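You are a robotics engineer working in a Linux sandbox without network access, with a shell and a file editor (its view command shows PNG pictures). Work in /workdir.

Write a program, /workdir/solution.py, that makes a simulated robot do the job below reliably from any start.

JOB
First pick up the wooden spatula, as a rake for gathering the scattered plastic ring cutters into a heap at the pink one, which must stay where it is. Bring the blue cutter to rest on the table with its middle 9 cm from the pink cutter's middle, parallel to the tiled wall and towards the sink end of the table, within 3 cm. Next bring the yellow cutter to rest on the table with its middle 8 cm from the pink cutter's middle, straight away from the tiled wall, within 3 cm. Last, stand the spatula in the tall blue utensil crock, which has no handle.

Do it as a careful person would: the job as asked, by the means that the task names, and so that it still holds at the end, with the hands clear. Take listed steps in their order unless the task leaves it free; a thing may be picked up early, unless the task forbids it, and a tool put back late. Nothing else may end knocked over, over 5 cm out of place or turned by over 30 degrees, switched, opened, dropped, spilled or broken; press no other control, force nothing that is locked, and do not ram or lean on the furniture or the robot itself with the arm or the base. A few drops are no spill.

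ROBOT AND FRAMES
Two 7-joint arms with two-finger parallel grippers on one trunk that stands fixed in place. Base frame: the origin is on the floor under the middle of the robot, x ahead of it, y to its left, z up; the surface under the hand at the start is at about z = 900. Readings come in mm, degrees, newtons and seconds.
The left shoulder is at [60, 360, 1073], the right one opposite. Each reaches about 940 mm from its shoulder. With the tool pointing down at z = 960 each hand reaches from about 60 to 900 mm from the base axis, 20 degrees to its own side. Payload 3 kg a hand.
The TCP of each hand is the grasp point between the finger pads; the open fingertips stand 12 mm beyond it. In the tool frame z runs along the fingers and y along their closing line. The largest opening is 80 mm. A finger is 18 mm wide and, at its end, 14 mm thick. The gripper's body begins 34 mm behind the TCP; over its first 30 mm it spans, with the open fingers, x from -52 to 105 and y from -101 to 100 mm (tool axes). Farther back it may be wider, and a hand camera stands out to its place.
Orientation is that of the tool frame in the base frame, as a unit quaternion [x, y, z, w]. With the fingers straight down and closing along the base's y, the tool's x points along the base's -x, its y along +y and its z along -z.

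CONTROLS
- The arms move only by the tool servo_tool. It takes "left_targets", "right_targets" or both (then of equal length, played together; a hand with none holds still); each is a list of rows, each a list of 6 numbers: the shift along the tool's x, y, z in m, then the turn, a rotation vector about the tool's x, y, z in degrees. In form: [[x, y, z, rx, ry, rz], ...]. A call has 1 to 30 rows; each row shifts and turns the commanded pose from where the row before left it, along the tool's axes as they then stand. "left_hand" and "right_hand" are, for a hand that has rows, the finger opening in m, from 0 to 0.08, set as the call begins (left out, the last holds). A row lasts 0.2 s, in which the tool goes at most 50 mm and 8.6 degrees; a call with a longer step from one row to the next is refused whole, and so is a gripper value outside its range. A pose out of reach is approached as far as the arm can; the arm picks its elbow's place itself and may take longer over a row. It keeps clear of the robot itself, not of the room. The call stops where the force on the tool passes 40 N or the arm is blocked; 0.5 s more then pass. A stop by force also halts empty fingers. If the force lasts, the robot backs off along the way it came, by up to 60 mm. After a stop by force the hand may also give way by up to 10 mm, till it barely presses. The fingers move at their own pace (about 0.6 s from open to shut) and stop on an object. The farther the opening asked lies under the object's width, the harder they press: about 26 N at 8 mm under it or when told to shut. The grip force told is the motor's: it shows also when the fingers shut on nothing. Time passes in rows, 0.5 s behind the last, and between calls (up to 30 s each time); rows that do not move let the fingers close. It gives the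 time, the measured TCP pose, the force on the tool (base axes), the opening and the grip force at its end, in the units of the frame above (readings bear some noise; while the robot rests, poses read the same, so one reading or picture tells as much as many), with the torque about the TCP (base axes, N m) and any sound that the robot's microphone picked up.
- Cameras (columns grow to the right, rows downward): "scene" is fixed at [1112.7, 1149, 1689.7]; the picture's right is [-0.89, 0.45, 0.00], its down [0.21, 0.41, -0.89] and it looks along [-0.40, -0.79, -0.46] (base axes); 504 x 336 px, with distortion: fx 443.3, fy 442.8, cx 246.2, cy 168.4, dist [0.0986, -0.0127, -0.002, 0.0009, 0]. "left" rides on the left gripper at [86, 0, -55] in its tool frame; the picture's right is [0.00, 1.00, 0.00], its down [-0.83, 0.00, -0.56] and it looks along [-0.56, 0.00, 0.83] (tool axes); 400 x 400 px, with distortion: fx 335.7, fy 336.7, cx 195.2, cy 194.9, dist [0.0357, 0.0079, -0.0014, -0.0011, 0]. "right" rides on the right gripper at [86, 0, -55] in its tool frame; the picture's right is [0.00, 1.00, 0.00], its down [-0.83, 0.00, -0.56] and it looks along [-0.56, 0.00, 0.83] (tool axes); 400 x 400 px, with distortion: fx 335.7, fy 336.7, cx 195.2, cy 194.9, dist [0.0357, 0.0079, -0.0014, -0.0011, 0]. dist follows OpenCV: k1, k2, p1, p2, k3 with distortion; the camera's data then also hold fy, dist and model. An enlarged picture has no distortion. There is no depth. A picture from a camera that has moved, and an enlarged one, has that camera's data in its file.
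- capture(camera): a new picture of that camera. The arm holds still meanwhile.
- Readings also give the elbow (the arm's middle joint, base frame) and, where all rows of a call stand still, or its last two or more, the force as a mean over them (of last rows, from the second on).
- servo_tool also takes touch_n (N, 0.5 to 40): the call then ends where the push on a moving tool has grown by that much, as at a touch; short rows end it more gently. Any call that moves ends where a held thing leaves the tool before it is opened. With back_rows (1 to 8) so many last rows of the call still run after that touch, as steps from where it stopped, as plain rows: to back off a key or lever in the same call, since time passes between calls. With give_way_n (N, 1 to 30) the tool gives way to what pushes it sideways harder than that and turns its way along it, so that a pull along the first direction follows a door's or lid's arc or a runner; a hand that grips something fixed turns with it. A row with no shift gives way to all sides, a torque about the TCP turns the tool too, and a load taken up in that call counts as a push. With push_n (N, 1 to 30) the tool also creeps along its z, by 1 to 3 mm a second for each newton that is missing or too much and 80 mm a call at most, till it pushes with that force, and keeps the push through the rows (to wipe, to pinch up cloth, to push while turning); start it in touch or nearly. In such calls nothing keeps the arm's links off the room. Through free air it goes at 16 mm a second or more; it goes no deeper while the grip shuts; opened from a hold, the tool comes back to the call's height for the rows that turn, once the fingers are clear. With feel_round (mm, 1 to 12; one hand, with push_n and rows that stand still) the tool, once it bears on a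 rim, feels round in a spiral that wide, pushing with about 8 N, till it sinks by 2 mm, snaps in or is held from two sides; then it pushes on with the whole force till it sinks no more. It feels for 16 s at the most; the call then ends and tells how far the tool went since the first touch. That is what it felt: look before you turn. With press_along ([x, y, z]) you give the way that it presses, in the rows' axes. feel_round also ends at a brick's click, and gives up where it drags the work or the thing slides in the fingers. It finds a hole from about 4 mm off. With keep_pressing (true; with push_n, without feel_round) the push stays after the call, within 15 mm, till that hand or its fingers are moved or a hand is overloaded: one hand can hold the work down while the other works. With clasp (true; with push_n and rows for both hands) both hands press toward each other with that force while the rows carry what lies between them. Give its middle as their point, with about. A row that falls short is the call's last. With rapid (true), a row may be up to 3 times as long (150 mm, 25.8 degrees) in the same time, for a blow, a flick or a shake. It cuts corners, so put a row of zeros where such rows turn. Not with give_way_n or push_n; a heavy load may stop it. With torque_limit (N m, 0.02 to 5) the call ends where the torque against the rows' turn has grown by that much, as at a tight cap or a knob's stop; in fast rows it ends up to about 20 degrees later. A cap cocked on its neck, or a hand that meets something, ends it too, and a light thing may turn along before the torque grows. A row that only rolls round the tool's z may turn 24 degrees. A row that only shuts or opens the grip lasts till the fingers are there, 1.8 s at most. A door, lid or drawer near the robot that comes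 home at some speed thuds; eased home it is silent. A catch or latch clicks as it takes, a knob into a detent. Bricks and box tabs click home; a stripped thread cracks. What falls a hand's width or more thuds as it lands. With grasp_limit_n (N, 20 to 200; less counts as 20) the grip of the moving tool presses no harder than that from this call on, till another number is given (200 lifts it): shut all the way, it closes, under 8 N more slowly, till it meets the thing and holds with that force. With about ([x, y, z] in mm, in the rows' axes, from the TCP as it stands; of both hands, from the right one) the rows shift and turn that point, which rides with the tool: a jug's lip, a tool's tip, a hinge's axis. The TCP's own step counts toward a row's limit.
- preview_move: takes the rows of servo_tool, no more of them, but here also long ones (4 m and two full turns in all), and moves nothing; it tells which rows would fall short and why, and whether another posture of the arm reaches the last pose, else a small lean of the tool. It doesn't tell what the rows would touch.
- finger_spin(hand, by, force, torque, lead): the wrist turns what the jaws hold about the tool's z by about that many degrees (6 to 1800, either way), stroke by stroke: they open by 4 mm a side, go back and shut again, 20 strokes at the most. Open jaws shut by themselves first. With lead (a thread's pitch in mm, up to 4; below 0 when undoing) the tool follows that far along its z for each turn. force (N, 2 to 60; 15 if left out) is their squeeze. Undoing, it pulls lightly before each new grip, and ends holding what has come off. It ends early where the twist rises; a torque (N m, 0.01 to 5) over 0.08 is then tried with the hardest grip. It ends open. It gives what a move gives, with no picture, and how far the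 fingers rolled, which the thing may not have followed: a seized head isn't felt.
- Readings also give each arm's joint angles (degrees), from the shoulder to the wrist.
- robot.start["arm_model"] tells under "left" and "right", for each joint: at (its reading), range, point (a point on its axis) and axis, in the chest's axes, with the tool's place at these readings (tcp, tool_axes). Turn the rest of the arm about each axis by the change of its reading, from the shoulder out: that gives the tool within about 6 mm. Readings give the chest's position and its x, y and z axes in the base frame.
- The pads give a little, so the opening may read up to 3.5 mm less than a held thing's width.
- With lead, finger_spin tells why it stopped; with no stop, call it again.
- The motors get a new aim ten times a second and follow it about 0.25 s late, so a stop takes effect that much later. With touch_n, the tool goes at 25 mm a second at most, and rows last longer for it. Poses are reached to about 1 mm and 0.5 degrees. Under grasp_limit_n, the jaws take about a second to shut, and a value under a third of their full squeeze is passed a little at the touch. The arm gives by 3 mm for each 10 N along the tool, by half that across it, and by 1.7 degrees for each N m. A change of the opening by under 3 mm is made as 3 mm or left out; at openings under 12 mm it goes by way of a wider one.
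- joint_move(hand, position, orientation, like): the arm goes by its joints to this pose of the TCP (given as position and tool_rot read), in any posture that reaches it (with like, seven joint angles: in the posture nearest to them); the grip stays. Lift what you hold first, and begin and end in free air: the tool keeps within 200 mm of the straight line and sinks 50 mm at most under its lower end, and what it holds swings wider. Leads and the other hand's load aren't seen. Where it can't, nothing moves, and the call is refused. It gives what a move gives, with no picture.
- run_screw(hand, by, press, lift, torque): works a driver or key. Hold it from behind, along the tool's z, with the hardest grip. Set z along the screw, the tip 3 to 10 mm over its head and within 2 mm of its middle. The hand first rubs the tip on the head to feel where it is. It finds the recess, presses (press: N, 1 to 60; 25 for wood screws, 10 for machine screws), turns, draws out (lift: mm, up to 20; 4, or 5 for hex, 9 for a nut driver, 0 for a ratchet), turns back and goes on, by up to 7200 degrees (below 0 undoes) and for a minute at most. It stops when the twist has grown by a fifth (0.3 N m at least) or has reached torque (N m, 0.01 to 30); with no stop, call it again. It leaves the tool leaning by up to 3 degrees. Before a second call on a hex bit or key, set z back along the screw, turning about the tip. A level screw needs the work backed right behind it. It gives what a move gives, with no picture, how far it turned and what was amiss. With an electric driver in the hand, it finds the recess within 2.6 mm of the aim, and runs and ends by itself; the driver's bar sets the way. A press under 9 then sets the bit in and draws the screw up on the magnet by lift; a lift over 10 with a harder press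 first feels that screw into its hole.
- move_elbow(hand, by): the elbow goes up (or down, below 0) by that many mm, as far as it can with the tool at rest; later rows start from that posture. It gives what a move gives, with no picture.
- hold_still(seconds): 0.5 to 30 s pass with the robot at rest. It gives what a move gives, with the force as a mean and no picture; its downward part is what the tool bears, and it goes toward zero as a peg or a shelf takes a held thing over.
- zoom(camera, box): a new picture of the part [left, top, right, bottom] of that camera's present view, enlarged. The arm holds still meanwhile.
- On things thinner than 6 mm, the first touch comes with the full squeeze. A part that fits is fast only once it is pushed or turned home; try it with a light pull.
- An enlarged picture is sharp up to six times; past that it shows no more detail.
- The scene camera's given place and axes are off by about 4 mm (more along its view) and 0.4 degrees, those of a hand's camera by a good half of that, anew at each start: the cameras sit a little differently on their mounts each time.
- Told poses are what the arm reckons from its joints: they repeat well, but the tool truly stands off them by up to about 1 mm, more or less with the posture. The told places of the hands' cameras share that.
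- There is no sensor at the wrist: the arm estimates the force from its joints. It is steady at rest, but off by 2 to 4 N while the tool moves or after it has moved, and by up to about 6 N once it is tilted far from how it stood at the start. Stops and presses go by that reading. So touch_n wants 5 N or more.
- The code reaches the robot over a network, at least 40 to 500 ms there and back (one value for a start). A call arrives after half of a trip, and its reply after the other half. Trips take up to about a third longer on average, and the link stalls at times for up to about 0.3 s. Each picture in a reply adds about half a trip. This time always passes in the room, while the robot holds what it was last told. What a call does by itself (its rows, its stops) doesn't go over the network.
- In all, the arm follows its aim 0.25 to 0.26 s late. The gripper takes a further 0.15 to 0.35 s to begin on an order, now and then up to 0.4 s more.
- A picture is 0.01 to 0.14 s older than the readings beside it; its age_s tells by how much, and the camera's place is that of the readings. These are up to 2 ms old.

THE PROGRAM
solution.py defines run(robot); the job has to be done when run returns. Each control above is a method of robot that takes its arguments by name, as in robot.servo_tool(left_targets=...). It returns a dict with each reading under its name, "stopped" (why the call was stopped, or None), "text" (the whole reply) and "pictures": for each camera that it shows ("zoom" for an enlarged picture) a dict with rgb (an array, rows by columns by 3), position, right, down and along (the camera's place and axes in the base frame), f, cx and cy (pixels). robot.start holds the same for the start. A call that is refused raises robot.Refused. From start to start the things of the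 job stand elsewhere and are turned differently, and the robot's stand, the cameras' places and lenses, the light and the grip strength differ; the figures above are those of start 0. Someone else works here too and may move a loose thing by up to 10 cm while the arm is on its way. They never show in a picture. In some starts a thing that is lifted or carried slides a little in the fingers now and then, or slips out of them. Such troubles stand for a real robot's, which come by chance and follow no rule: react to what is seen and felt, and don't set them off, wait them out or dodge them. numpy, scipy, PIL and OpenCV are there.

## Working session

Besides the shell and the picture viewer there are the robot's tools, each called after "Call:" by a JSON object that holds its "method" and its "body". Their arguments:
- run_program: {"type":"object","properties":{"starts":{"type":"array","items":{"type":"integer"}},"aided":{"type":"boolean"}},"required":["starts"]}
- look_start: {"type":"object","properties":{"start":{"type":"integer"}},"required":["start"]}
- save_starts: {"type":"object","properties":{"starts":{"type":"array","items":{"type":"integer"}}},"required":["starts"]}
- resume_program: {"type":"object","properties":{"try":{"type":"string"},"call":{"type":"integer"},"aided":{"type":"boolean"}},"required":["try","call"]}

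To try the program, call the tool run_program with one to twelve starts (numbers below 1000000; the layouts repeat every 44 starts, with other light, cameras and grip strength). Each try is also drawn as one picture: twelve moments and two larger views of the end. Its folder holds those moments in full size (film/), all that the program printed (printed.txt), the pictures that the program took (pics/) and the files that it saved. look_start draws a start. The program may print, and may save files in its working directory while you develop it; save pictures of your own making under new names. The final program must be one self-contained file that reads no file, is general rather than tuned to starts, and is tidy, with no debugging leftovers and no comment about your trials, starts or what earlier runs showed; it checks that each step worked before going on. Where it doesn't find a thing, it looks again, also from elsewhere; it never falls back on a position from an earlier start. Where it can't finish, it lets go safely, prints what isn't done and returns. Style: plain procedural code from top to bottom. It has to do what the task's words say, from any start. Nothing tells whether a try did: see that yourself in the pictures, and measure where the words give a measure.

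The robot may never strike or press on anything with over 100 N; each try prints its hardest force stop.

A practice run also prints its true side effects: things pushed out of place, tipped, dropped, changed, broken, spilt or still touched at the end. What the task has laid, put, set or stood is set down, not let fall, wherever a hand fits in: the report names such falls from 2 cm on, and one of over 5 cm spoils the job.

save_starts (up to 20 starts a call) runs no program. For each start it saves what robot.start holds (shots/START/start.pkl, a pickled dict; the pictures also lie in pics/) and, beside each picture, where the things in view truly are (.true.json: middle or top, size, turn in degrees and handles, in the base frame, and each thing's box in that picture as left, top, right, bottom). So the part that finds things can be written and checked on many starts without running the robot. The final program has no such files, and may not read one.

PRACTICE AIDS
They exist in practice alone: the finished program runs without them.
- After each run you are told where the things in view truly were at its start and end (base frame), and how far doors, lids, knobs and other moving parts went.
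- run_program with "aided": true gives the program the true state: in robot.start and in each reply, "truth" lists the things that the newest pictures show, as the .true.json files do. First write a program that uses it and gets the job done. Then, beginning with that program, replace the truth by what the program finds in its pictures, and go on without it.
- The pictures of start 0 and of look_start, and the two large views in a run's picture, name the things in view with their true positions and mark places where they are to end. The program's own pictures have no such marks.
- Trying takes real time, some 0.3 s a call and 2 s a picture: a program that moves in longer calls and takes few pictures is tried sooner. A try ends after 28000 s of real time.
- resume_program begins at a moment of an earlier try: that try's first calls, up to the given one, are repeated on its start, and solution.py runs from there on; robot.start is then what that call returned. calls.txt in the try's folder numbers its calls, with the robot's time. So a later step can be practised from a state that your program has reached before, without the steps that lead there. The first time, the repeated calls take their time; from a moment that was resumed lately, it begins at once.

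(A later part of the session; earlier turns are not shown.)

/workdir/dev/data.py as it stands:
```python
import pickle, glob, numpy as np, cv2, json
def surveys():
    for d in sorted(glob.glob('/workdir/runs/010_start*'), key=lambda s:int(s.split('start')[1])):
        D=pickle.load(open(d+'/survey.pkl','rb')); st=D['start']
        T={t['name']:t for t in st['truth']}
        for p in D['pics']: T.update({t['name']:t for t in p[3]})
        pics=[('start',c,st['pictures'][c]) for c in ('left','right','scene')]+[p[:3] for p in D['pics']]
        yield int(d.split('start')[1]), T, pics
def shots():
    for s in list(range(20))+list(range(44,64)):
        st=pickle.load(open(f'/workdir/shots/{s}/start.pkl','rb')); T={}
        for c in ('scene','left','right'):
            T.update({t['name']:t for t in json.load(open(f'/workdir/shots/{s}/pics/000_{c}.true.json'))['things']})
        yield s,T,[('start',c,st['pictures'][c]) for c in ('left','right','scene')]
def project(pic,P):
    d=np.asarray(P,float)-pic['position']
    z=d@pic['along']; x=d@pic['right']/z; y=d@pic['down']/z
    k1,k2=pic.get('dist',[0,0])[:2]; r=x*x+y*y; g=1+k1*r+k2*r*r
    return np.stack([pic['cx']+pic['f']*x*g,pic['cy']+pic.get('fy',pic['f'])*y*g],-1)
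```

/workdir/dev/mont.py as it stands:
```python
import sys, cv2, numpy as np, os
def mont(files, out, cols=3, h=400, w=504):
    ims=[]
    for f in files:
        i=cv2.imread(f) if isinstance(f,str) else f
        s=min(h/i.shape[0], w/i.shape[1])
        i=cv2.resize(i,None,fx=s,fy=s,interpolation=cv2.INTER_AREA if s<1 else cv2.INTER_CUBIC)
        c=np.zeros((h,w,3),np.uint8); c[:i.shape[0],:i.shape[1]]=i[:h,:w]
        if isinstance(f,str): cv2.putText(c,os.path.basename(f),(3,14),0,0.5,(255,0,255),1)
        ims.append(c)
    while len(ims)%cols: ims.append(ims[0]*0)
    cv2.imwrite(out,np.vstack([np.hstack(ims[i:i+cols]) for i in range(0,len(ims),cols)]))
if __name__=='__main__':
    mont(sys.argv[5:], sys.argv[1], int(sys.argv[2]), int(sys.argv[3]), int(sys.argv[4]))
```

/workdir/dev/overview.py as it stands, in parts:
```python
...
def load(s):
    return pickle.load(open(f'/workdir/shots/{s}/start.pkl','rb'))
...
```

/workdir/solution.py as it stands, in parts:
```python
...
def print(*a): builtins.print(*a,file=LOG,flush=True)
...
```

View /workdir/dev/m.png

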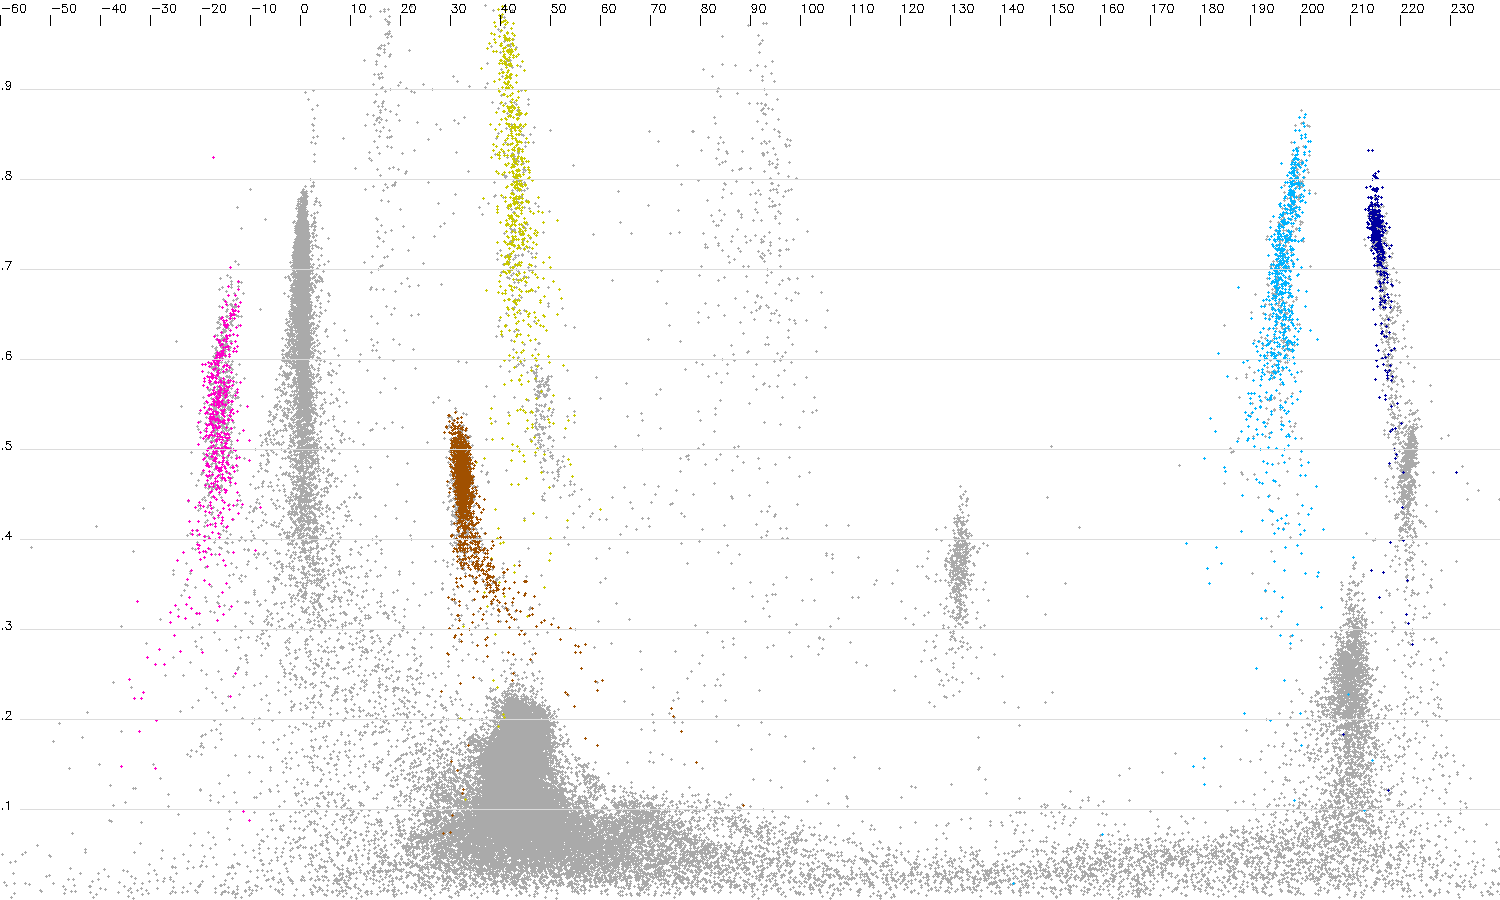

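```bash
cd /workdir; cat > dev/outline.py <<'EOF'
import sys; sys.path.insert(0,'/workdir/dev')
from data import *
ims=[]
for s,T,pics in surveys():
    t=T['wooden spatula']; e=np.array([np.cos(np.radians(t['yaw'])),np.sin(np.radians(t['yaw'])),0]); w=np.array([-e[1],e[0],0])
    S,W=np.meshgrid(np.arange(-165,165,.25),np.arange(-40,40,.25))
    P=np.array(t['centre'])+S[...,None]*e+W[...,None]*w
    for tag,c,p in pics:
        if tag=='top':
            x=project(p,P).astype(np.float32)
            if x.min()>0 and x.max()<400 and len(ims)<3:
                im=cv2.remap(p['rgb'],x[...,0],x[...,1],cv2.INTER_CUBIC)[...,::-1].copy()
                prof=np.array([(-148,3),(-143,8),(-133,9.5),(-112,7),(-100,5.5),(62,5.5),(76,8),(92,19),(108,28),(143,28),(148,12)])
                for sg in (1,-1): cv2.polylines(im,[np.int32((prof*[1,sg]+[165,40])*4)],False,(0,255,0))
                ims.append(im); print(s,t)
cv2.imwrite('dev/m.png',np.vstack(ims))
EOF
python3 dev/outline.py
```

```text
0 {'name': 'wooden spatula', 'centre': [528.0, 63.0, 906.0], 'size': [297.0, 57.0, 11.0], 'yaw': -155.0, 'tilt': 0, 'foot_top_z': [900.0, 911.0], 'handles': [[584.0, 89.0, 906.0]]}
8 {'name': 'wooden spatula', 'centre': [712.0, 159.0, 906.0], 'size': [297.0, 57.0, 11.0], 'yaw': -50.0, 'tilt': 0, 'foot_top_z': [900.0, 911.0], 'handles': [[673.0, 206.0, 906.0]]}
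15 {'name': 'wooden spatula', 'centre': [663.0, 218.0, 906.0], 'size': [297.0, 57.0, 11.0], 'yaw': 136.0, 'tilt': 0, 'foot_top_z': [900.0, 911.0], 'handles': [[708.0, 175.0, 906.0]]}
```

View /workdir/dev/m.png

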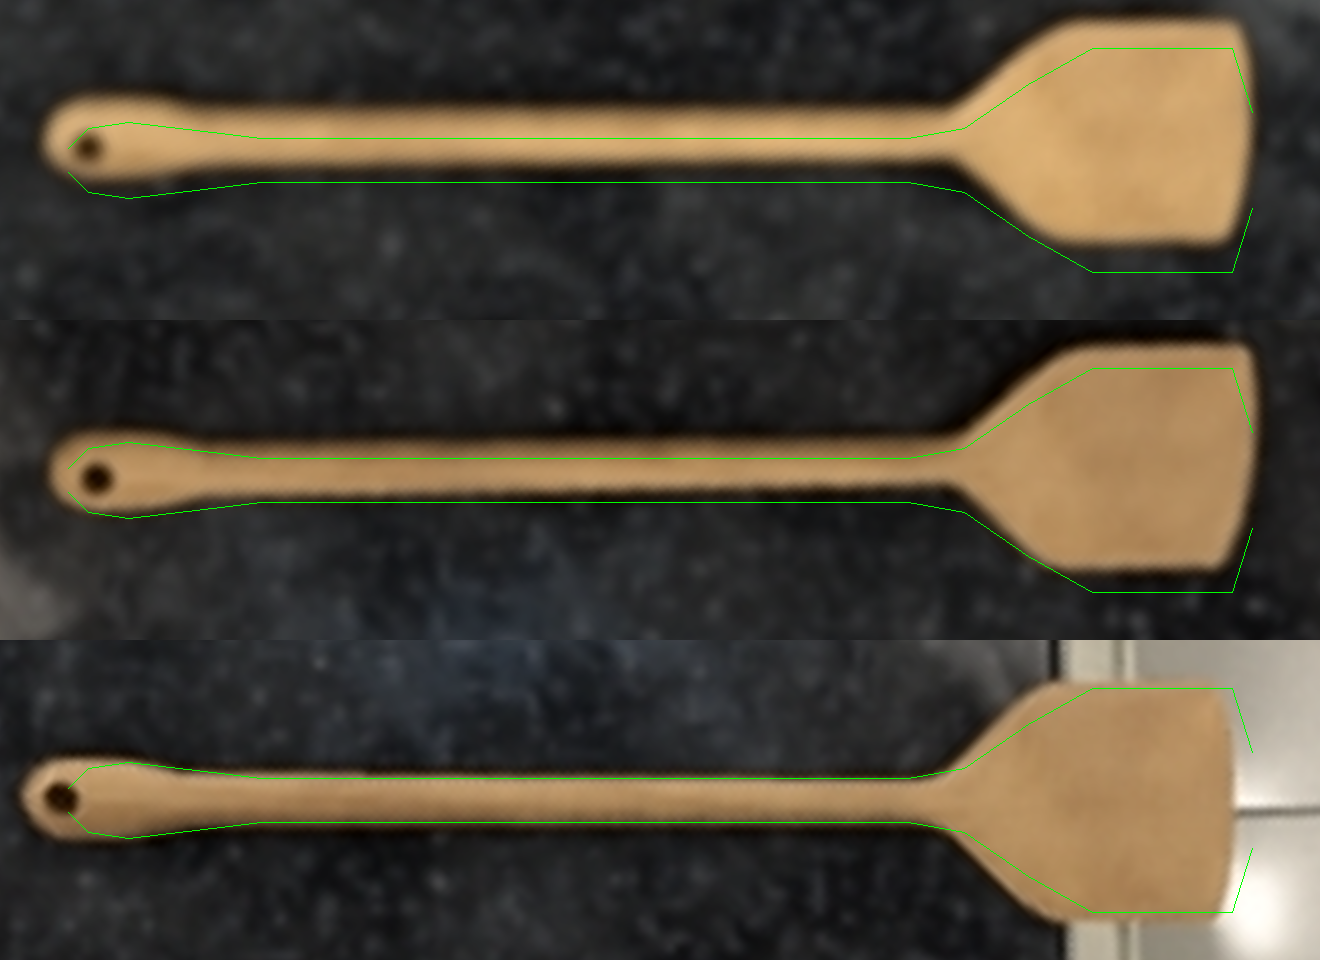

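```bash
mkdir -p /workdir/src; cd /workdir; cat > src/a_head.py <<'EOF'
"""Rake two ring cutters up to the pink one with the wooden spatula, then stand it in the crock.

One hand works with the spatula while the camera of the other hand watches the blade and the cutters.
Lengths are in mm and angles in degrees.  A hand's pose is (x, y, z, heading, pitch): at pitch 0 the
fingers point down, and a positive pitch tips them towards the heading.  A grip is (reach, slant, roll):
how far the blade's tip is from the finger pads, the angle from the fingers to the spatula (positive
towards the hand's camera), and the turn of the spatula about its own axis.
"""
import cv2
import numpy as np
from scipy.spatial.transform import Rotation

TABLE = 900.0
UP = np.array([0.0, 0.0, 1.0])
OTHER = {"left": "right", "right": "left"}

# Radius and height of the round things.
SHAPE = {"pink": (39.5, 34.0), "blue": (30.5, 34.0), "yellow": (23.5, 34.0), "crock": (61.0, 160.0)}
RINGS = ("pink", "blue", "yellow")

# Hue range and saturation range after white balance.
COLOUR = {
    "pink": (330, 351, 0.33, 0.85),
    "blue": (182, 205, 0.42, 1.0),
    "yellow": (36, 56, 0.58, 1.0),
    "crock": (207, 220, 0.55, 1.0),
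    "wood": (24, 41, 0.28, 0.62),
}

# Half width of the spatula against the distance from the tip of its blade.
LENGTH = 297.0
PROFILE = np.array([(0, 10), (5, 28), (45, 28), (59, 19), (71, 9), (77, 6.5), (256, 6.5), (266, 8),
                    (283, 10), (293, 8), (297, 3)])
STATIONS = np.r_[0, 5:80:8, 95:260:20, 270, 283, 293, 297]
OUTLINE = np.array([(s, side * np.interp(s, *PROFILE.T)) for s in STATIONS for side in (1, -1)]
                   + [(0, 0), (2, 19), (2, -19)])

RANDOM = np.random.default_rng(0)


# ---------------------------------------------------------------- geometry

def unit(vectors):
    return vectors / np.maximum(np.linalg.norm(vectors, axis=-1, keepdims=True), 1e-9)


def direction(azimuth, elevation=0.0):
    a, e = np.broadcast_arrays(np.radians(azimuth), np.radians(elevation))
    return np.stack([np.cos(a) * np.cos(e), np.sin(a) * np.cos(e), np.sin(e)], -1)


def azimuth(vectors):
    return np.degrees(np.arctan2(vectors[..., 1], vectors[..., 0]))


def wrap(angle):
    return (angle + 180) % 360 - 180


def level_distance(a, b):
    return np.linalg.norm(a[..., :2] - b[..., :2], axis=-1)


def segment_distance(point, a, b):
    run = b - a
    share = np.clip(((point - a) * run).sum(-1) / np.maximum((run * run).sum(-1), 1e-9), 0, 1)
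    return np.linalg.norm(a + share[..., None] * run - point, axis=-1)


def search(cost, start, spread, rounds=10, count=120):
    """Minimise a batched cost by drawing ever closer round the best trials."""
    mean, cover = np.array(start, float), np.diag(np.square(spread)).astype(float)
    for _ in range(rounds):
        trials = RANDOM.multivariate_normal(mean, cover, count)
        trials[0] = mean
        steps = trials[np.argsort(cost(trials))[:count // 10]] - mean
        mean, cover = mean + steps.mean(0), 0.15 * cover + 0.85 * steps.T @ steps / len(steps)
    return mean

EOF
cat > src/b_see.py <<'EOF'

# ---------------------------------------------------------------- pictures

def develop(picture):
    """The picture with its colours balanced on the dark, neutral counter."""
    image = cv2.GaussianBlur(picture["rgb"].astype(np.float32), (0, 0), 0.7) / 255
    patches = cv2.blur(image, (5, 5))[::4, ::4].reshape(-1, 3)
    low, high = patches.min(1), patches.max(1)
    grey = patches[(low > 0.07) & (high < 0.5) & (low > 0.6 * high)]
    if len(grey) > 100:
        image /= np.median(grey / grey.mean(1, keepdims=True), 0)
    view = {key: np.array(picture[key], float) for key in ("position", "right", "down", "along")}
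    view["lens"] = np.array([[picture["f"], 0, picture["cx"]],
                             [0, picture.get("fy", picture["f"]), picture["cy"]], [0, 0, 1]])
    view["dist"] = np.array(picture.get("dist", np.zeros(5)), float)
    view["hsv"] = cv2.cvtColor(image, cv2.COLOR_RGB2HSV)
    view["blobs"] = {}
    return view


def rays(view, pixels):
    flat = cv2.undistortPoints(np.array(pixels, float).reshape(-1, 1, 2), view["lens"], view["dist"])[:, 0]
    return unit(flat[:, :1] * view["right"] + flat[:, 1:] * view["down"] + view["along"])


def on_level(view, pixels, z):
    lines = rays(view, pixels)
    return view["position"] + lines * (z - view["position"][2]) / np.minimum(lines[:, 2:], -0.02)


def sample(view, image, points):
    """An image's values where points appear (NaN outside the picture), and the mm per pixel there."""
    offset = points - view["position"]
    depth = np.maximum(offset @ view["along"], 1.0)
    flat = np.clip(np.stack([offset @ view["right"], offset @ view["down"]], -1) / depth[..., None], -2, 2)
    square = (flat * flat).sum(-1, keepdims=True)
    flat *= np.maximum(1 + view["dist"][0] * square + view["dist"][1] * square ** 2, 0.8)
    pixels = (flat * view["lens"].diagonal()[:2] + view["lens"][:2, 2]).astype(np.float32)
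    return cv2.remap(image, pixels, None, cv2.INTER_LINEAR, borderValue=np.nan), depth / view["lens"][0, 0]


def blobs(view, colour):
    """The pixels of each patch of a colour, and everywhere the distance to the edge of the patches."""
    if colour not in view["blobs"]:
        hue, saturation, value = cv2.split(view["hsv"])
        least_hue, most_hue, least_saturation, most_saturation = COLOUR[colour]
        mask = ((hue > least_hue) & (hue < most_hue) & (saturation > least_saturation)
                & (saturation < most_saturation))
        chroma = saturation * value * mask
        mask &= (chroma > 0.07) & (chroma > 0.35 * cv2.dilate(chroma, np.ones((3, 3))))
        count, labels = cv2.connectedComponents(cv2.dilate(mask.astype(np.uint8), np.ones((7, 7))))
        labels *= mask
        sizes = np.bincount(labels.ravel(), minlength=count)
        largest = [label for label in 1 + np.argsort(-sizes[1:])[:4] if sizes[label] >= 25]
        patches = [np.argwhere(labels == label)[:, ::-1] for label in largest]
        solid = np.isin(labels, largest).astype(np.uint8)
        if colour in SHAPE:
            for patch in patches:
                cv2.fillConvexPoly(solid, cv2.convexHull(patch.astype(np.int32)), 1)
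        outside, inside = (cv2.distanceTransform(part, cv2.DIST_L2, 3) for part in (1 - solid, solid))
        view["blobs"][colour] = patches, np.minimum(np.where(solid, 0.5 - inside, outside - 0.5), 400)
    return view["blobs"][colour]


def misfit(view, colour, outlines, tolerance):
    """For each outline point: 0 on the edge of a patch of the colour, up to 1 far from it or unseen."""
    pixels, scale = sample(view, blobs(view, colour)[1], outlines)
    error = np.square(pixels * scale / np.hypot(tolerance, scale))
    return np.nan_to_num(error / (1 + error), nan=1.0)


def cylinder_outline(view, name, near):
    """The silhouette of a round thing that stands near a place, as offsets from its foot."""
    radius, height = SHAPE[name]
    towards = azimuth(view["position"] - near)
    spread = np.degrees(np.arccos(min(radius / level_distance(view["position"], near), 1.0)))
    front, back = np.linspace(-spread, spread, 2 + int(spread / 8)), np.linspace(spread, 360 - spread, 14)
    sides = [radius * direction(towards + side) + share * height * UP
             for side in (-spread, spread) for share in np.linspace(0, 1, 2 + int(height / 20))[1:-1]]
    return np.vstack([radius * direction(towards + front), radius * direction(towards + back) + height * UP, sides])


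def find_round(views, name):
    """The foot of a cutter or of the crock from the view that shows it best, or None."""
    radius, height = SHAPE[name]
    best, best_merit = None, 0.0
    for view in views:
        for patch in blobs(view, name)[0]:
            spots = on_level(view, patch[::1 + len(patch) // 200], TABLE + height / 2)
            guess = spots.mean(0) * (1, 1, 0) + TABLE * UP
            size = np.ptp(spots[:, :2], axis=0).max()
            if not radius < size < 4 * (radius + height) or np.hypot(*guess[:2]) > 1300:
                continue
            outline = cylinder_outline(view, name, guess) + TABLE * UP

            def cost(trials, tolerance=5.0):
                return misfit(view, name, outline + np.pad(trials, ((0, 0), (0, 1)))[:, None], tolerance).mean(1)

            foot = np.r_[search(cost, guess[:2], [radius / 2] * 2, rounds=6, count=80), TABLE]
            outline = cylinder_outline(view, name, foot) + TABLE * UP
            foot[:2] = search(lambda trials: cost(trials, 3.0), foot[:2], [3, 3], rounds=4, count=60)
            match = 1 - cost(foot[None, :2], 3.0)[0]
            merit = (match - 0.5) / np.linalg.norm(view["position"] - foot) * view["lens"][0, 0]
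            TRACE.append((name, foot, match, view))
            if merit > best_merit:
                best, best_merit = foot, merit
    return best


def spatula_outline(tip, axis, across):
    """Outline points for spatulas whose axes point from the handle to the tip."""
    return tip[:, None] - OUTLINE[:, :1] * axis[:, None] + OUTLINE[:, 1:] * across[:, None]


def lying(places):
    """Tip, axis and cross direction of spatulas at (x, y, yaw, tilt) with the lower end on the counter."""
    axis = direction(places[:, 2], places[:, 3])
    middle = np.c_[places[:, :2], TABLE + 6 + LENGTH / 2 * np.abs(axis[:, 2])]
    return middle + LENGTH / 2 * axis, axis, direction(places[:, 2] + 90)


def lying_misfit(view, places, tolerance):
    return misfit(view, "wood", spatula_outline(*lying(places)), tolerance).mean(1)


def find_spatula(views):
    """Where the spatula lies, as (x, y, yaw, tilt), and how many views show it there."""
    found = []
    for view in views:
        fits = []
        for patch in blobs(view, "wood")[0][:2]:
            spots = on_level(view, patch[::1 + len(patch) // 300], TABLE + 6)[:, :2]
            middle = spots.mean(0)
            line = np.linalg.svd(spots - middle, full_matrices=False)[2][0]
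            along = (spots - middle) @ line
            if not 100 < np.ptp(along) < 450 or np.hypot(*middle) > 1200:
                continue
            for shift in (along.max() - LENGTH / 2, along.min() + LENGTH / 2):
                for yaw in (azimuth(line), azimuth(-line)):
                    place = search(lambda trials: lying_misfit(view, trials, 5.0) + 0.004 * np.abs(trials[:, 3]),
                                   [*(middle + shift * line), yaw, 0], [8, 8, 3, 4], rounds=8)
                    fits.append((1 - lying_misfit(view, place[None], 3.0)[0], place, view))
        if fits:
            TRACE.append(("spatula", *max(fits, key=lambda fit: fit[0])))
        found += [fit for fit in sorted(fits, key=lambda fit: -fit[0])[:1] if fit[0] > 0.55]
    if not found:
        return None, 0
    place = max(found, key=lambda fit: fit[0])[1]
    agreeing = [view for _, other, view in found
                if level_distance(place, other) < 80 and abs(wrap(place[2] - other[2])) < 30]
    place = search(lambda trials: np.mean([lying_misfit(view, trials, 7.0) for view in agreeing], 0)
                   + 0.004 * np.abs(trials[:, 3]), place, [8, 8, 3, 6], rounds=12)
    return place, len(agreeing)


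def find_wall(views):
    """The level direction away from the tiled wall, from the straight edges and grout lines in view."""
    starts, ends = [], []
    for view in views:
        grey = cv2.createCLAHE(4.0, (4, 4)).apply(cv2.convertScaleAbs(view["hsv"][..., 2], alpha=240))
        lines = cv2.createLineSegmentDetector().detect(grey)[0]
        lines = np.zeros((1, 4)) if lines is None else lines[:, 0]
        starts.append(rays(view, lines[:, :2]))
        ends.append(rays(view, lines[:, 2:]))
    starts, ends = np.vstack(starts), np.vstack(ends)
    middles, normals = unit(starts + ends), unit(np.cross(starts, ends))
    lengths = np.linalg.norm(ends - starts, axis=1)
    lengths *= lengths > 0.04
    turns = np.arange(0, 360, 0.5)
    expected = unit(np.cross(middles[:, None], direction(turns)))
    skew = np.degrees(np.linalg.norm(np.cross(expected, normals[:, None]), axis=-1))
    votes = lengths[:, None] * np.exp(-np.square(skew / 1.5))
    square = turns[np.argmax(votes.sum(0).reshape(4, -1).sum(0))]
    choices = square + 90 * np.arange(4)
    tiles = [votes[(middles[:, 2] > -0.5) & (middles @ direction(away) < -0.4), int((away + 90) % 360 * 2)].sum()
             for away in choices]
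    TRACE.append(("wall", square, np.round(tiles, 2)))
    return direction(choices[np.argmax(tiles)])


def find_edges(views, origin, sinkward, away):
    """How far the dark counter reaches from a place on it: towards the sink end and away from the wall."""
    steps = np.arange(0, 900, 4.0)

    def first_edge(outward, sideways, offsets):
        points = origin + steps[:, None, None] * outward + offsets[:, None] * sideways
        pale = np.array([sample(view, ((view["hsv"][..., 2] > 0.42) & (view["hsv"][..., 1] < 0.3))
                                .astype(np.float32), points)[0] for view in views])
        share = np.nansum(pale, (0, 2)) / np.maximum(np.isfinite(pale).sum((0, 2)), 1)
        rise = np.convolve(share, np.r_[np.ones(8), -np.ones(8)], "same")
        rise[:10] = 0
        return steps[np.argmax(rise)]

    front = first_edge(away, sinkward, np.arange(-300, 160, 10.0))
    return first_edge(sinkward, away, front - np.arange(30, 300, 10.0)), front

EOF
cat > dev/t_see.py <<'EOF'
import sys,time; sys.path.insert(0,'/workdir/dev')
from data import *
TRACE=[]
exec(open('/workdir/src/a_head.py').read()+open('/workdir/src/b_see.py').read())
np.set_printoptions(precision=1,suppress=True,linewidth=200)
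N={'pink':'large dough cutter','blue':'round dough cutter','yellow':'small dough cutter','crock':'utensil crock'}
import itertools
G={k:[] for k in list(N)+['spat']}; F={k:[] for k in G}
for s,T,pics in itertools.chain(surveys(),shots()):
    V=[dict(develop(p),tag=tag+c[0]) for tag,c,p in pics]
    H=[v for v in V if v['tag'][-1]!='s']
    o=f'{s:2d}'; t0=time.time()
    for n in N:
        TRACE.clear(); f=find_round(H,n)
        if N[n] not in T: continue
        c=np.array(T[N[n]]['centre'][:2])
        o+=f' {n} '+('--' if f is None else f'{np.linalg.norm(f[:2]-c):.0f}')
        for _,ft,m,v in TRACE:
            e=np.linalg.norm(ft[:2]-c); (G if e<14 else F)[n].append((round(m,2),round(e),s,v['tag']))
    t1=time.time(); TRACE.clear(); p,k=find_spatula(H); t=T['wooden spatula']
    for _,m,pl,v in TRACE:
        e=np.linalg.norm(pl[:2]-t['centre'][:2])+abs(wrap(pl[2]-t['yaw'])); (G if e<20 else F)['spat'].append((round(m,2),round(e),s,v['tag']))
    if p is not None: o+=f" spat {k} {p[:2]-t['centre'][:2]} {wrap(p[2]-t['yaw']):.1f} {p[3]:.1f}"
    t2=time.time()
    if len(V)>3:
        TRACE.clear(); away=find_wall([v for v in V if v['tag'][:4] in('star','wall','near')]); tb=T['table right end']
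        o+=f" wall {wrap(azimuth(away)-tb['yaw']+90):.1f} {TRACE[0][2]}"
        pk=find_round(H,'pink'); u=np.cross(UP,away); e=find_edges([v for v in H if v['tag'][:4] in('star','wall','near')],pk,u,away); d=pk-tb['top']
        o+=f" edges {e[0]+d@u:.0f} {e[1]+d@away:.0f} t {t1-t0:.1f} {t2-t1:.1f} {time.time()-t2:.1f}"
        print(o)
for k in G:
    g=np.array([x[:2] for x in G[k]]); print(k,len(g),'match pct',np.percentile(g[:,0],[5,25,50,90])*100,'err',np.percentile(g[g[:,0]>.5,1],[50,90,100]),'false',[(float(a),b,c,d) for a,b,c,d in sorted(F[k])[::-1][:6]])
EOF
python3 dev/t_see.py
```

```text
 0 pink 9 blue 6 yellow 9 crock -- spat 5 [-2.6 -3.6] -2.4 -0.0 wall 0.0 [ 0.7 10.   3.   0. ] edges 299 597 t 0.4 0.3 2.7
 5 pink 5 blue 6 yellow 7 crock -- spat 4 [2.  0.1] -0.1 -0.1 wall 0.0 [ 0.   1.8 15.4  0.7] edges 286 585 t 0.4 0.4 3.0
 7 pink 7 blue 8 yellow 8 crock -- spat 5 [-2.7 -3.9] 0.1 -0.0 wall -0.5 [ 1.4 15.4  0.8  0. ] edges 295 489 t 0.4 0.4 2.7
 8 pink 5 blue 4 yellow 5 crock -- spat 4 [-5.1 -2.2] -0.5 0.4 wall -0.5 [0.  8.9 4.5 0.6] edges 306 593 t 0.5 0.4 0.8
13 pink 3 blue 4 yellow 3 crock -- spat 6 [0.1 0.9] 0.2 -0.0 wall 0.0 [0.7 8.5 2.9 0. ] edges 293 590 t 0.4 0.4 2.4
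15 blue 3 yellow 4 crock -- spat 4 [ 3.2 -5.2] -0.2 -1.4 wall 0.0 [ 0.7 12.9  3.   0. ] edges 299 583 t 0.4 0.3 1.5
16 blue 8 yellow 5 crock -- spat 4 [-2.3  2.2] -0.2 -0.0 wall 0.0 [0.6 7.  3.1 0.5] edges 302 592 t 0.4 0.3 1.7
17 pink 1 blue 4 yellow 1 crock -- spat 3 [-0.7 -2.3] -0.4 0.1 wall 0.0 [ 0.1  2.2 14.6  0.8] edges 289 581 t 0.4 0.3 1.8
18 pink 7 blue 6 yellow 6 crock 2 spat 4 [-1.3 -0.6] -0.0 0.0 wall 0.0 [ 0.7 14.2  2.7  0. ] edges 297 590 t 0.4 0.3 2.0
46 pink 7 blue 6 yellow 5 crock 8 spat 4 [-3.2 -4.6] 0.5 -0.0 wall 0.0 [ 0.5 11.2  2.9  0. ] edges 302 588 t 0.4 0.3 1.4
pink 77 match pct [24.8 66.  86.  95. ] err [ 6.  10.5 14. ] false [(0.48, 554, 17, 'topl'), (0.45, 363, 7, 'startl'), (0.45, 363, 7, 'startl'), (0.42, 343, 51, 'startl'), (0.32, 481, 61, 'startl'), (0.3, 424, 8, 'walll')]
blue 88 match pct [37. 60. 84. 94.] err [ 5.   8.7 12. ] false [(0.87, 15, 0, 'sider'), (0.79, 19, 16, 'sider'), (0.78, 16, 15, 'sider')]
yellow 77 match pct [55.8 90.  94.  96. ] err [ 5.  8. 10.] false [(0.82, 724, 51, 'startl'), (0.73, 939, 5, 'sider'), (0.7, 983, 7, 'sider'), (0.68, 961, 5, 'sider'), (0.66, 828, 17, 'startl'), (0.66, 827, 17, 'startl')]
crock 72 match pct [28.5 35.8 42.5 53. ] err [4. 6. 8.] false [(0.34, 24, 15, 'sider'), (0.32, 29, 0, 'sider'), (0.32, 22, 16, 'sider'), (0.3, 16, 54, 'startl'), (0.3, 15, 46, 'sider'), (0.29, 843, 7, 'walll')]
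spat 99 match pct [31.  58.5 74.  90. ] err [ 8.  15.1 20. ] false [(0.83, 25, 11, 'startl'), (0.8, 29, 13, 'topr'), (0.75, 27, 0, 'topr'), (0.68, 23, 15, 'sider'), (0.64, 29, 5, 'sider'), (0.56, 193, 16, 'walll')]
```

```bash
cd /workdir; cat runs/010_start0/pics/013_right.json; cat > dev/t_bias.py <<'EOF'
import sys,time; sys.path.insert(0,'/workdir/dev')
from data import *
TRACE=[]
exec(open('/workdir/src/a_head.py').read()+open('/workdir/src/b_see.py').read())
np.set_printoptions(precision=1,suppress=True,linewidth=200)
N={'pink':'large dough cutter','blue':'round dough cutter','yellow':'small dough cutter'}
for s,T,pics in surveys():
    for cam in ('left','right'):
        o=f'{s} {cam[0]} '
        for tag,c,p in pics:
            if c!=cam: continue
            v=develop(p)
            for n in N:
                if N[n] not in T: continue
                f=find_round([v],n)
                if f is None: continue
                f[2]=917; t=np.array(T[N[n]]['centre'])
                d=project(p,f)-project(p,t)
                if abs(d).max()<20: o+=f' {tag[:2]}{d}'
        print(o[:200])
EOF
python3 dev/t_bias.py; python3 dev/mont.py dev/m.png 4 400 400 shots/51/pics/000_left.png runs/010_start5/pics/01[23]_right.png runs/010_start7/pics/00[56]_left.png runs/010_start7/pics/000_left.png
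```

```text
{"position": [323.9, -595.5, 1368.7], "right": [-0.8166, 0.5774, 0.0004], "down": [0.4125, 0.583, 0.7], "along": [0.4038, 0.5716, -0.7142], "f": 335.7, "cx": 195.2, "cy": 194.9, "fy": 336.7, "dist": [0.0357, 0.0079, -0.0014, -0.0011, 0], "model": "radial", "age_s": 0.03}0 l  ne[ 5.3 -1.2]
0 r  st[-3.6 -8.1] ne[-3.  -5.3] ne[-3.6 -3.9] ne[-1.1 -4. ] to[-3.1 -5. ] to[-3.3 -2.7] to[-0.1 -2.5] si[-1.  -3.5] si[-3.7 -4.2] si[-1.  -4.1]
5 l  st[1.6 3. ] ne[2.2 2.7]
5 r  st[-0.8 -5. ] st[ 2.4 -4.2] ne[ 0.1 -3.8] ne[ 1.5 -4.4] ne[ 1.4 -2.9] to[-1.1 -4.4] to[ 1.7 -2.4] to[ 2.6 -3.4] si[ 0.  -4.1] si[-0.5 -3. ] si[ 0.2 -2.9]
7 l  st[-0.8 -2.9]
7 r  st[-3.3 -3.6] st[-3.4 -4.7] st[-2.7 -5.1] ne[-2.6 -2.7] ne[-1.9 -3.4] ne[-2.4 -3.1] to[-2.9 -3.8] to[-2.2 -2.1] to[-2.3 -3. ] si[-2.2 -3.2] si[-2.4 -2.9] si[-3.  -4.6]
8 l  st[-0.4 -2.8] st[-0.5 -3.3] ne[-2.2 -4.3] ne[-2.  -4.6] to[-0.5 -3.3]
8 r  st[-2.5 -3.2] st[-4.1 -4.7] st[-2.9 -1.1] wa[-3.5 -2.3] ne[-1.6 -2.9] ne[-3.9 -3. ] ne[-2.3 -1.2] to[-3.3 -1.8] to[-3.3 -1.9] to[-2.1 -0. ] si[-1.1 -1. ] si[-1.1 -2.5] si[-1.9 -1.2]
13 l 
13 r  st[ 0.  -4.2] ne[-0.7 -2.2] ne[ 0.4 -2.5] ne[ 0.3 -1.4] to[-0.3 -1.8] to[ 0.1 -1.6] to[ 1.2 -1.3] si[ 0.4 -2.4] si[ 0.7 -2.6] si[ 0.  -3.3]
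15 l  st[-2.4  0.4] ne[-2.6  0.7] to[-1.9  1.6]
15 r  st[-2.2 -1.5] st[-1.9 -1.9] ne[-2.6 -1.4] ne[-1.8 -1.5] to[-3.6 -1.2] to[-2.4 -1.3] si[-2.4 -3.6] si[-2.2 -2.3]
16 l  ne[ 2.2 -1.2] to[ 2.8 -0.5]
16 r  st[-1.8 -5.6] st[-1.1 -3.2] ne[-1.5 -4.5] ne[-1.1 -3.5] to[-3.  -4.2] to[-0.8 -3.4] si[-0.9 -4.5] si[-0.6 -3. ]
17 l 
17 r  st[ 1.  -0.3] st[0.8 0.2] wa[ 0.9 -1.2] ne[ 1.6 -0.4] ne[ 2.5 -0.9] ne[1.4 0.7] to[1.1 0.1] to[1.5 2.4] to[1.1 0.9] si[0.1 0.3] si[-0.6  0.1] si[-0.6  0.8]
18 l  st[2.4 0.6] ne[ 1.9 -0.2]
18 r  st[-0.2 -4.4] st[ 0.2 -4.1] ne[ 0.1 -3.8] ne[-0.3 -3.6] ne[ 1.3 -2.8] to[ 0.3 -4. ] to[-0.6 -4. ] to[ 1.1 -3.3] si[ 1.3 -3. ] si[ 0.8 -3.8] si[ 2.5 -4.3]
46 l  ne[-3.4 -1.3] ne[-3.2 -1.8] to[-2.4 -2.3]
46 r  st[-2.6 -2.6] st[-4.4 -2. ] st[-3.6 -2.5] ne[-3.2 -2.2] ne[-4.1 -1.4] ne[-3.1 -1.8] to[-4.7 -2.3] to[-4.  -1.5] to[-3.  -1.5] si[-2.1 -2.8] si[-3.2 -2.8] si[-2.8 -2.5]
```

View /workdir/dev/m.png

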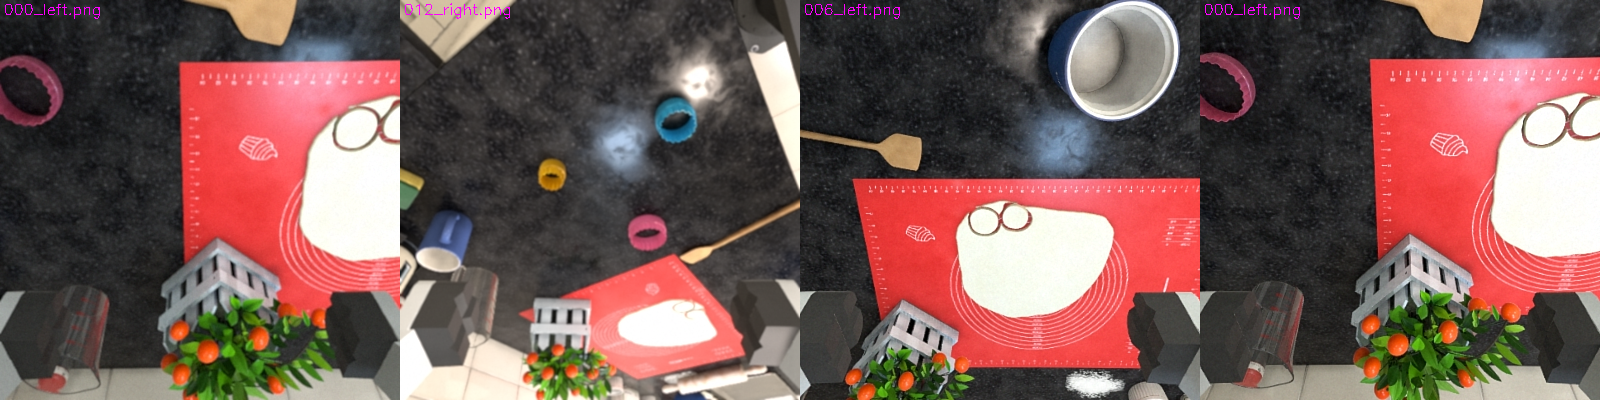

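```bash
cd /workdir; python3 -c "
import pickle,numpy as np
np.set_printoptions(precision=2,suppress=True)
st=pickle.load(open('shots/1/start.pkl','rb'))
for h in ('left','right'):
  for k,v in st['arm_model'][h].items(): print(h,k,np.array(v).tolist())
print([k for k in st]); print(st['left_position'],st['left_elbow'])
for s in range(20):
  st=pickle.load(open(f'shots/{s}/start.pkl','rb')); print(s,st['left_position'],st['right_position'],st['left_tool_rot'],st['chest position'])
"; ls runs/004_start1/pics
```

```text
left at [14.84, -14.19, 9.25, 89.75, 2.38, 104.27, 24.38]
left range [[-164.0, 164.0], [-99.0, 99.0], [-164.0, 164.0], [6.0, 174.0], [-164.0, 164.0], [-33.0, 179.0], [-209.0, 119.0]]
left point [[60.0, 360.0, 0.0], [60.0, 360.0, 0.0], [-14.9, 379.8, 306.4], [58.0, 346.8, 326.3], [377.1, 198.4, 500.8], [377.1, 198.4, 500.8], [457.2, 162.0, 393.7]]
left axis [[0.0, 0.0, -1.0], [0.2562, 0.9666, 0.0], [0.2369, -0.0628, -0.9695], [0.4036, 0.9141, 0.0394], [-0.8827, 0.4003, -0.2462], [0.4132, 0.9106, -0.0009], [0.0006, 0.0007, 1.0]]
left slides [False, False, False, False, False, False, False]
left tcp [457.1, 161.9, 293.7]
left tool_axes [[-1.0, 0.0004, 0.0006], [0.0004, 1.0, -0.0007], [-0.0006, -0.0007, -1.0]]
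right at [4.57, -3.82, 2.64, 85.93, 0.16, 97.89, 7.25]
right range [[-164.0, 164.0], [-99.0, 99.0], [-164.0, 164.0], [6.0, 174.0], [-164.0, 164.0], [-33.0, 179.0], [-209.0, 119.0]]
right point [[60.0, -360.0, 0.0], [60.0, -360.0, 0.0], [39.0, -361.7, 315.3], [120.7, -351.3, 320.8], [486.8, -304.6, 455.2], [486.8, -304.6, 455.2], [574.1, -293.6, 348.2]]
right axis [[0.0, 0.0, 1.0], [-0.0796, 0.9968, 0.0], [-0.0663, -0.0053, 0.9978], [-0.1255, 0.9921, -0.0031], [0.9827, 0.1247, 0.1371], [-0.1258, 0.9921, -0.0002], [-0.0001, -0.0003, -1.0]]
right slides [False, False, False, False, False, False, False]
right tcp [574.1, -293.6, 248.2]
right tool_axes [[-1.0, 0.0003, 0.0001], [0.0003, 1.0, -0.0003], [-0.0001, -0.0003, -1.0]]
['stopped', 'text', 'clock', 'left_position', 'left_tool_rot', 'left_contact_force', 'left_ft_torque', 'left_gripper_width', 'left_grip_force', 'left_joint angles', 'left_elbow', 'right_position', 'right_tool_rot', 'right_contact_force', 'right_ft_torque', 'right_gripper_width', 'right_grip_force', 'right_joint angles', 'right_elbow', 'chest position', 'chest axes', 'pictures', 'arm_model']
[457.1, 162.0, 1366.8] [58.1, 347.0, 1398.8]
0 [559.2, 247.6, 1334.6] [603.3, -300.7, 1277.0] [0.0, 1.0, 0.0, -0.001] [-0.1, 0.0, 1073.1]
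1 [457.1, 162.0, 1366.8] [574.0, -293.4, 1321.3] [0.0, 1.0, 0.0, 0.0] [-0.0, -0.1, 1073.1]
2 [555.5, 224.6, 1316.7] [500.9, -187.1, 1342.7] [0.0, 1.0, 0.0, 0.0] [-0.0, 0.1, 1073.0]
3 [483.6, 232.5, 1336.7] [466.5, -134.7, 1327.8] [0.001, 1.0, 0.0, 0.0] [-0.1, -0.0, 1073.0]
4 [488.2, 216.0, 1379.8] [504.0, -232.4, 1369.0] [0.0, 1.0, 0.0, 0.0] [-0.0, 0.0, 1073.0]
5 [456.8, 164.3, 1349.7] [552.5, -242.1, 1280.6] [0.0, 1.0, 0.0, 0.0] [-0.1, -0.0, 1073.1]
6 [473.2, 107.7, 1367.5] [424.1, -235.8, 1364.6] [-0.001, 1.0, 0.0, 0.0] [-0.1, -0.1, 1073.0]
7 [484.3, 32.8, 1293.7] [434.4, -308.3, 1287.9] [0.0, 1.0, 0.0, 0.0] [0.0, 0.0, 1073.1]
8 [453.0, 174.3, 1333.4] [485.8, -201.5, 1275.2] [-0.001, 1.0, 0.0, 0.0] [0.1, -0.1, 1072.9]
9 [499.3, 269.6, 1297.8] [462.2, -147.8, 1283.9] [0.0, 1.0, 0.0, 0.0] [0.1, -0.0, 1072.9]
10 [457.8, 272.6, 1297.4] [482.1, -52.8, 1332.2] [0.0, 1.0, 0.0, 0.0] [-0.2, 0.2, 1073.0]
11 [550.3, 357.3, 1346.3] [499.2, -158.1, 1328.4] [0.0, 1.0, 0.0, 0.0] [-0.2, 0.1, 1073.0]
12 [595.6, 319.5, 1308.4] [543.3, -252.2, 1276.9] [0.0, 1.0, 0.0, 0.0] [-0.2, -0.1, 1072.9]
13 [502.1, 183.3, 1289.2] [590.9, -305.2, 1278.4] [0.0, 1.0, 0.0, 0.0] [-0.2, -0.1, 1073.0]
14 [542.2, 287.0, 1281.2] [457.9, -159.8, 1282.3] [0.0, 1.0, 0.0, 0.0] [0.2, 0.0, 1072.9]
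15 [432.6, 221.3, 1341.9] [519.5, -81.7, 1301.7] [-0.002, 1.0, 0.001, 0.0] [0.0, 0.1, 1072.8]
16 [553.6, 336.9, 1305.0] [472.4, -108.8, 1327.6] [0.0, 1.0, 0.0, 0.0] [-0.2, 0.0, 1073.0]
17 [545.1, 144.8, 1313.8] [513.1, -260.4, 1307.7] [0.0, 1.0, 0.0, 0.0] [-0.1, -0.1, 1073.1]
18 [518.1, 176.3, 1340.4] [505.1, -318.2, 1294.9] [0.0, 1.0, 0.0, 0.0] [-0.0, 0.1, 1073.1]
19 [421.2, 239.8, 1380.0] [465.4, -136.4, 1375.6] [0.001, 1.0, 0.001, 0.0] [-0.0, -0.0, 1073.2]
000_left.json
000_left.png
000_right.json
000_right.png
000_scene.json
000_scene.png
003_zoom.json
003_zoom.png
004_zoom.json
004_zoom.png
007_zoom.json
007_zoom.png
008_zoom.json
008_zoom.png
013_zoom.json
013_zoom.png
015_zoom.json
015_zoom.png
018_zoom.json
018_zoom.png
020_left.json
020_left.png
022_zoom.json
022_zoom.png
025_zoom.json
025_zoom.png
026_left.json
026_left.png
```

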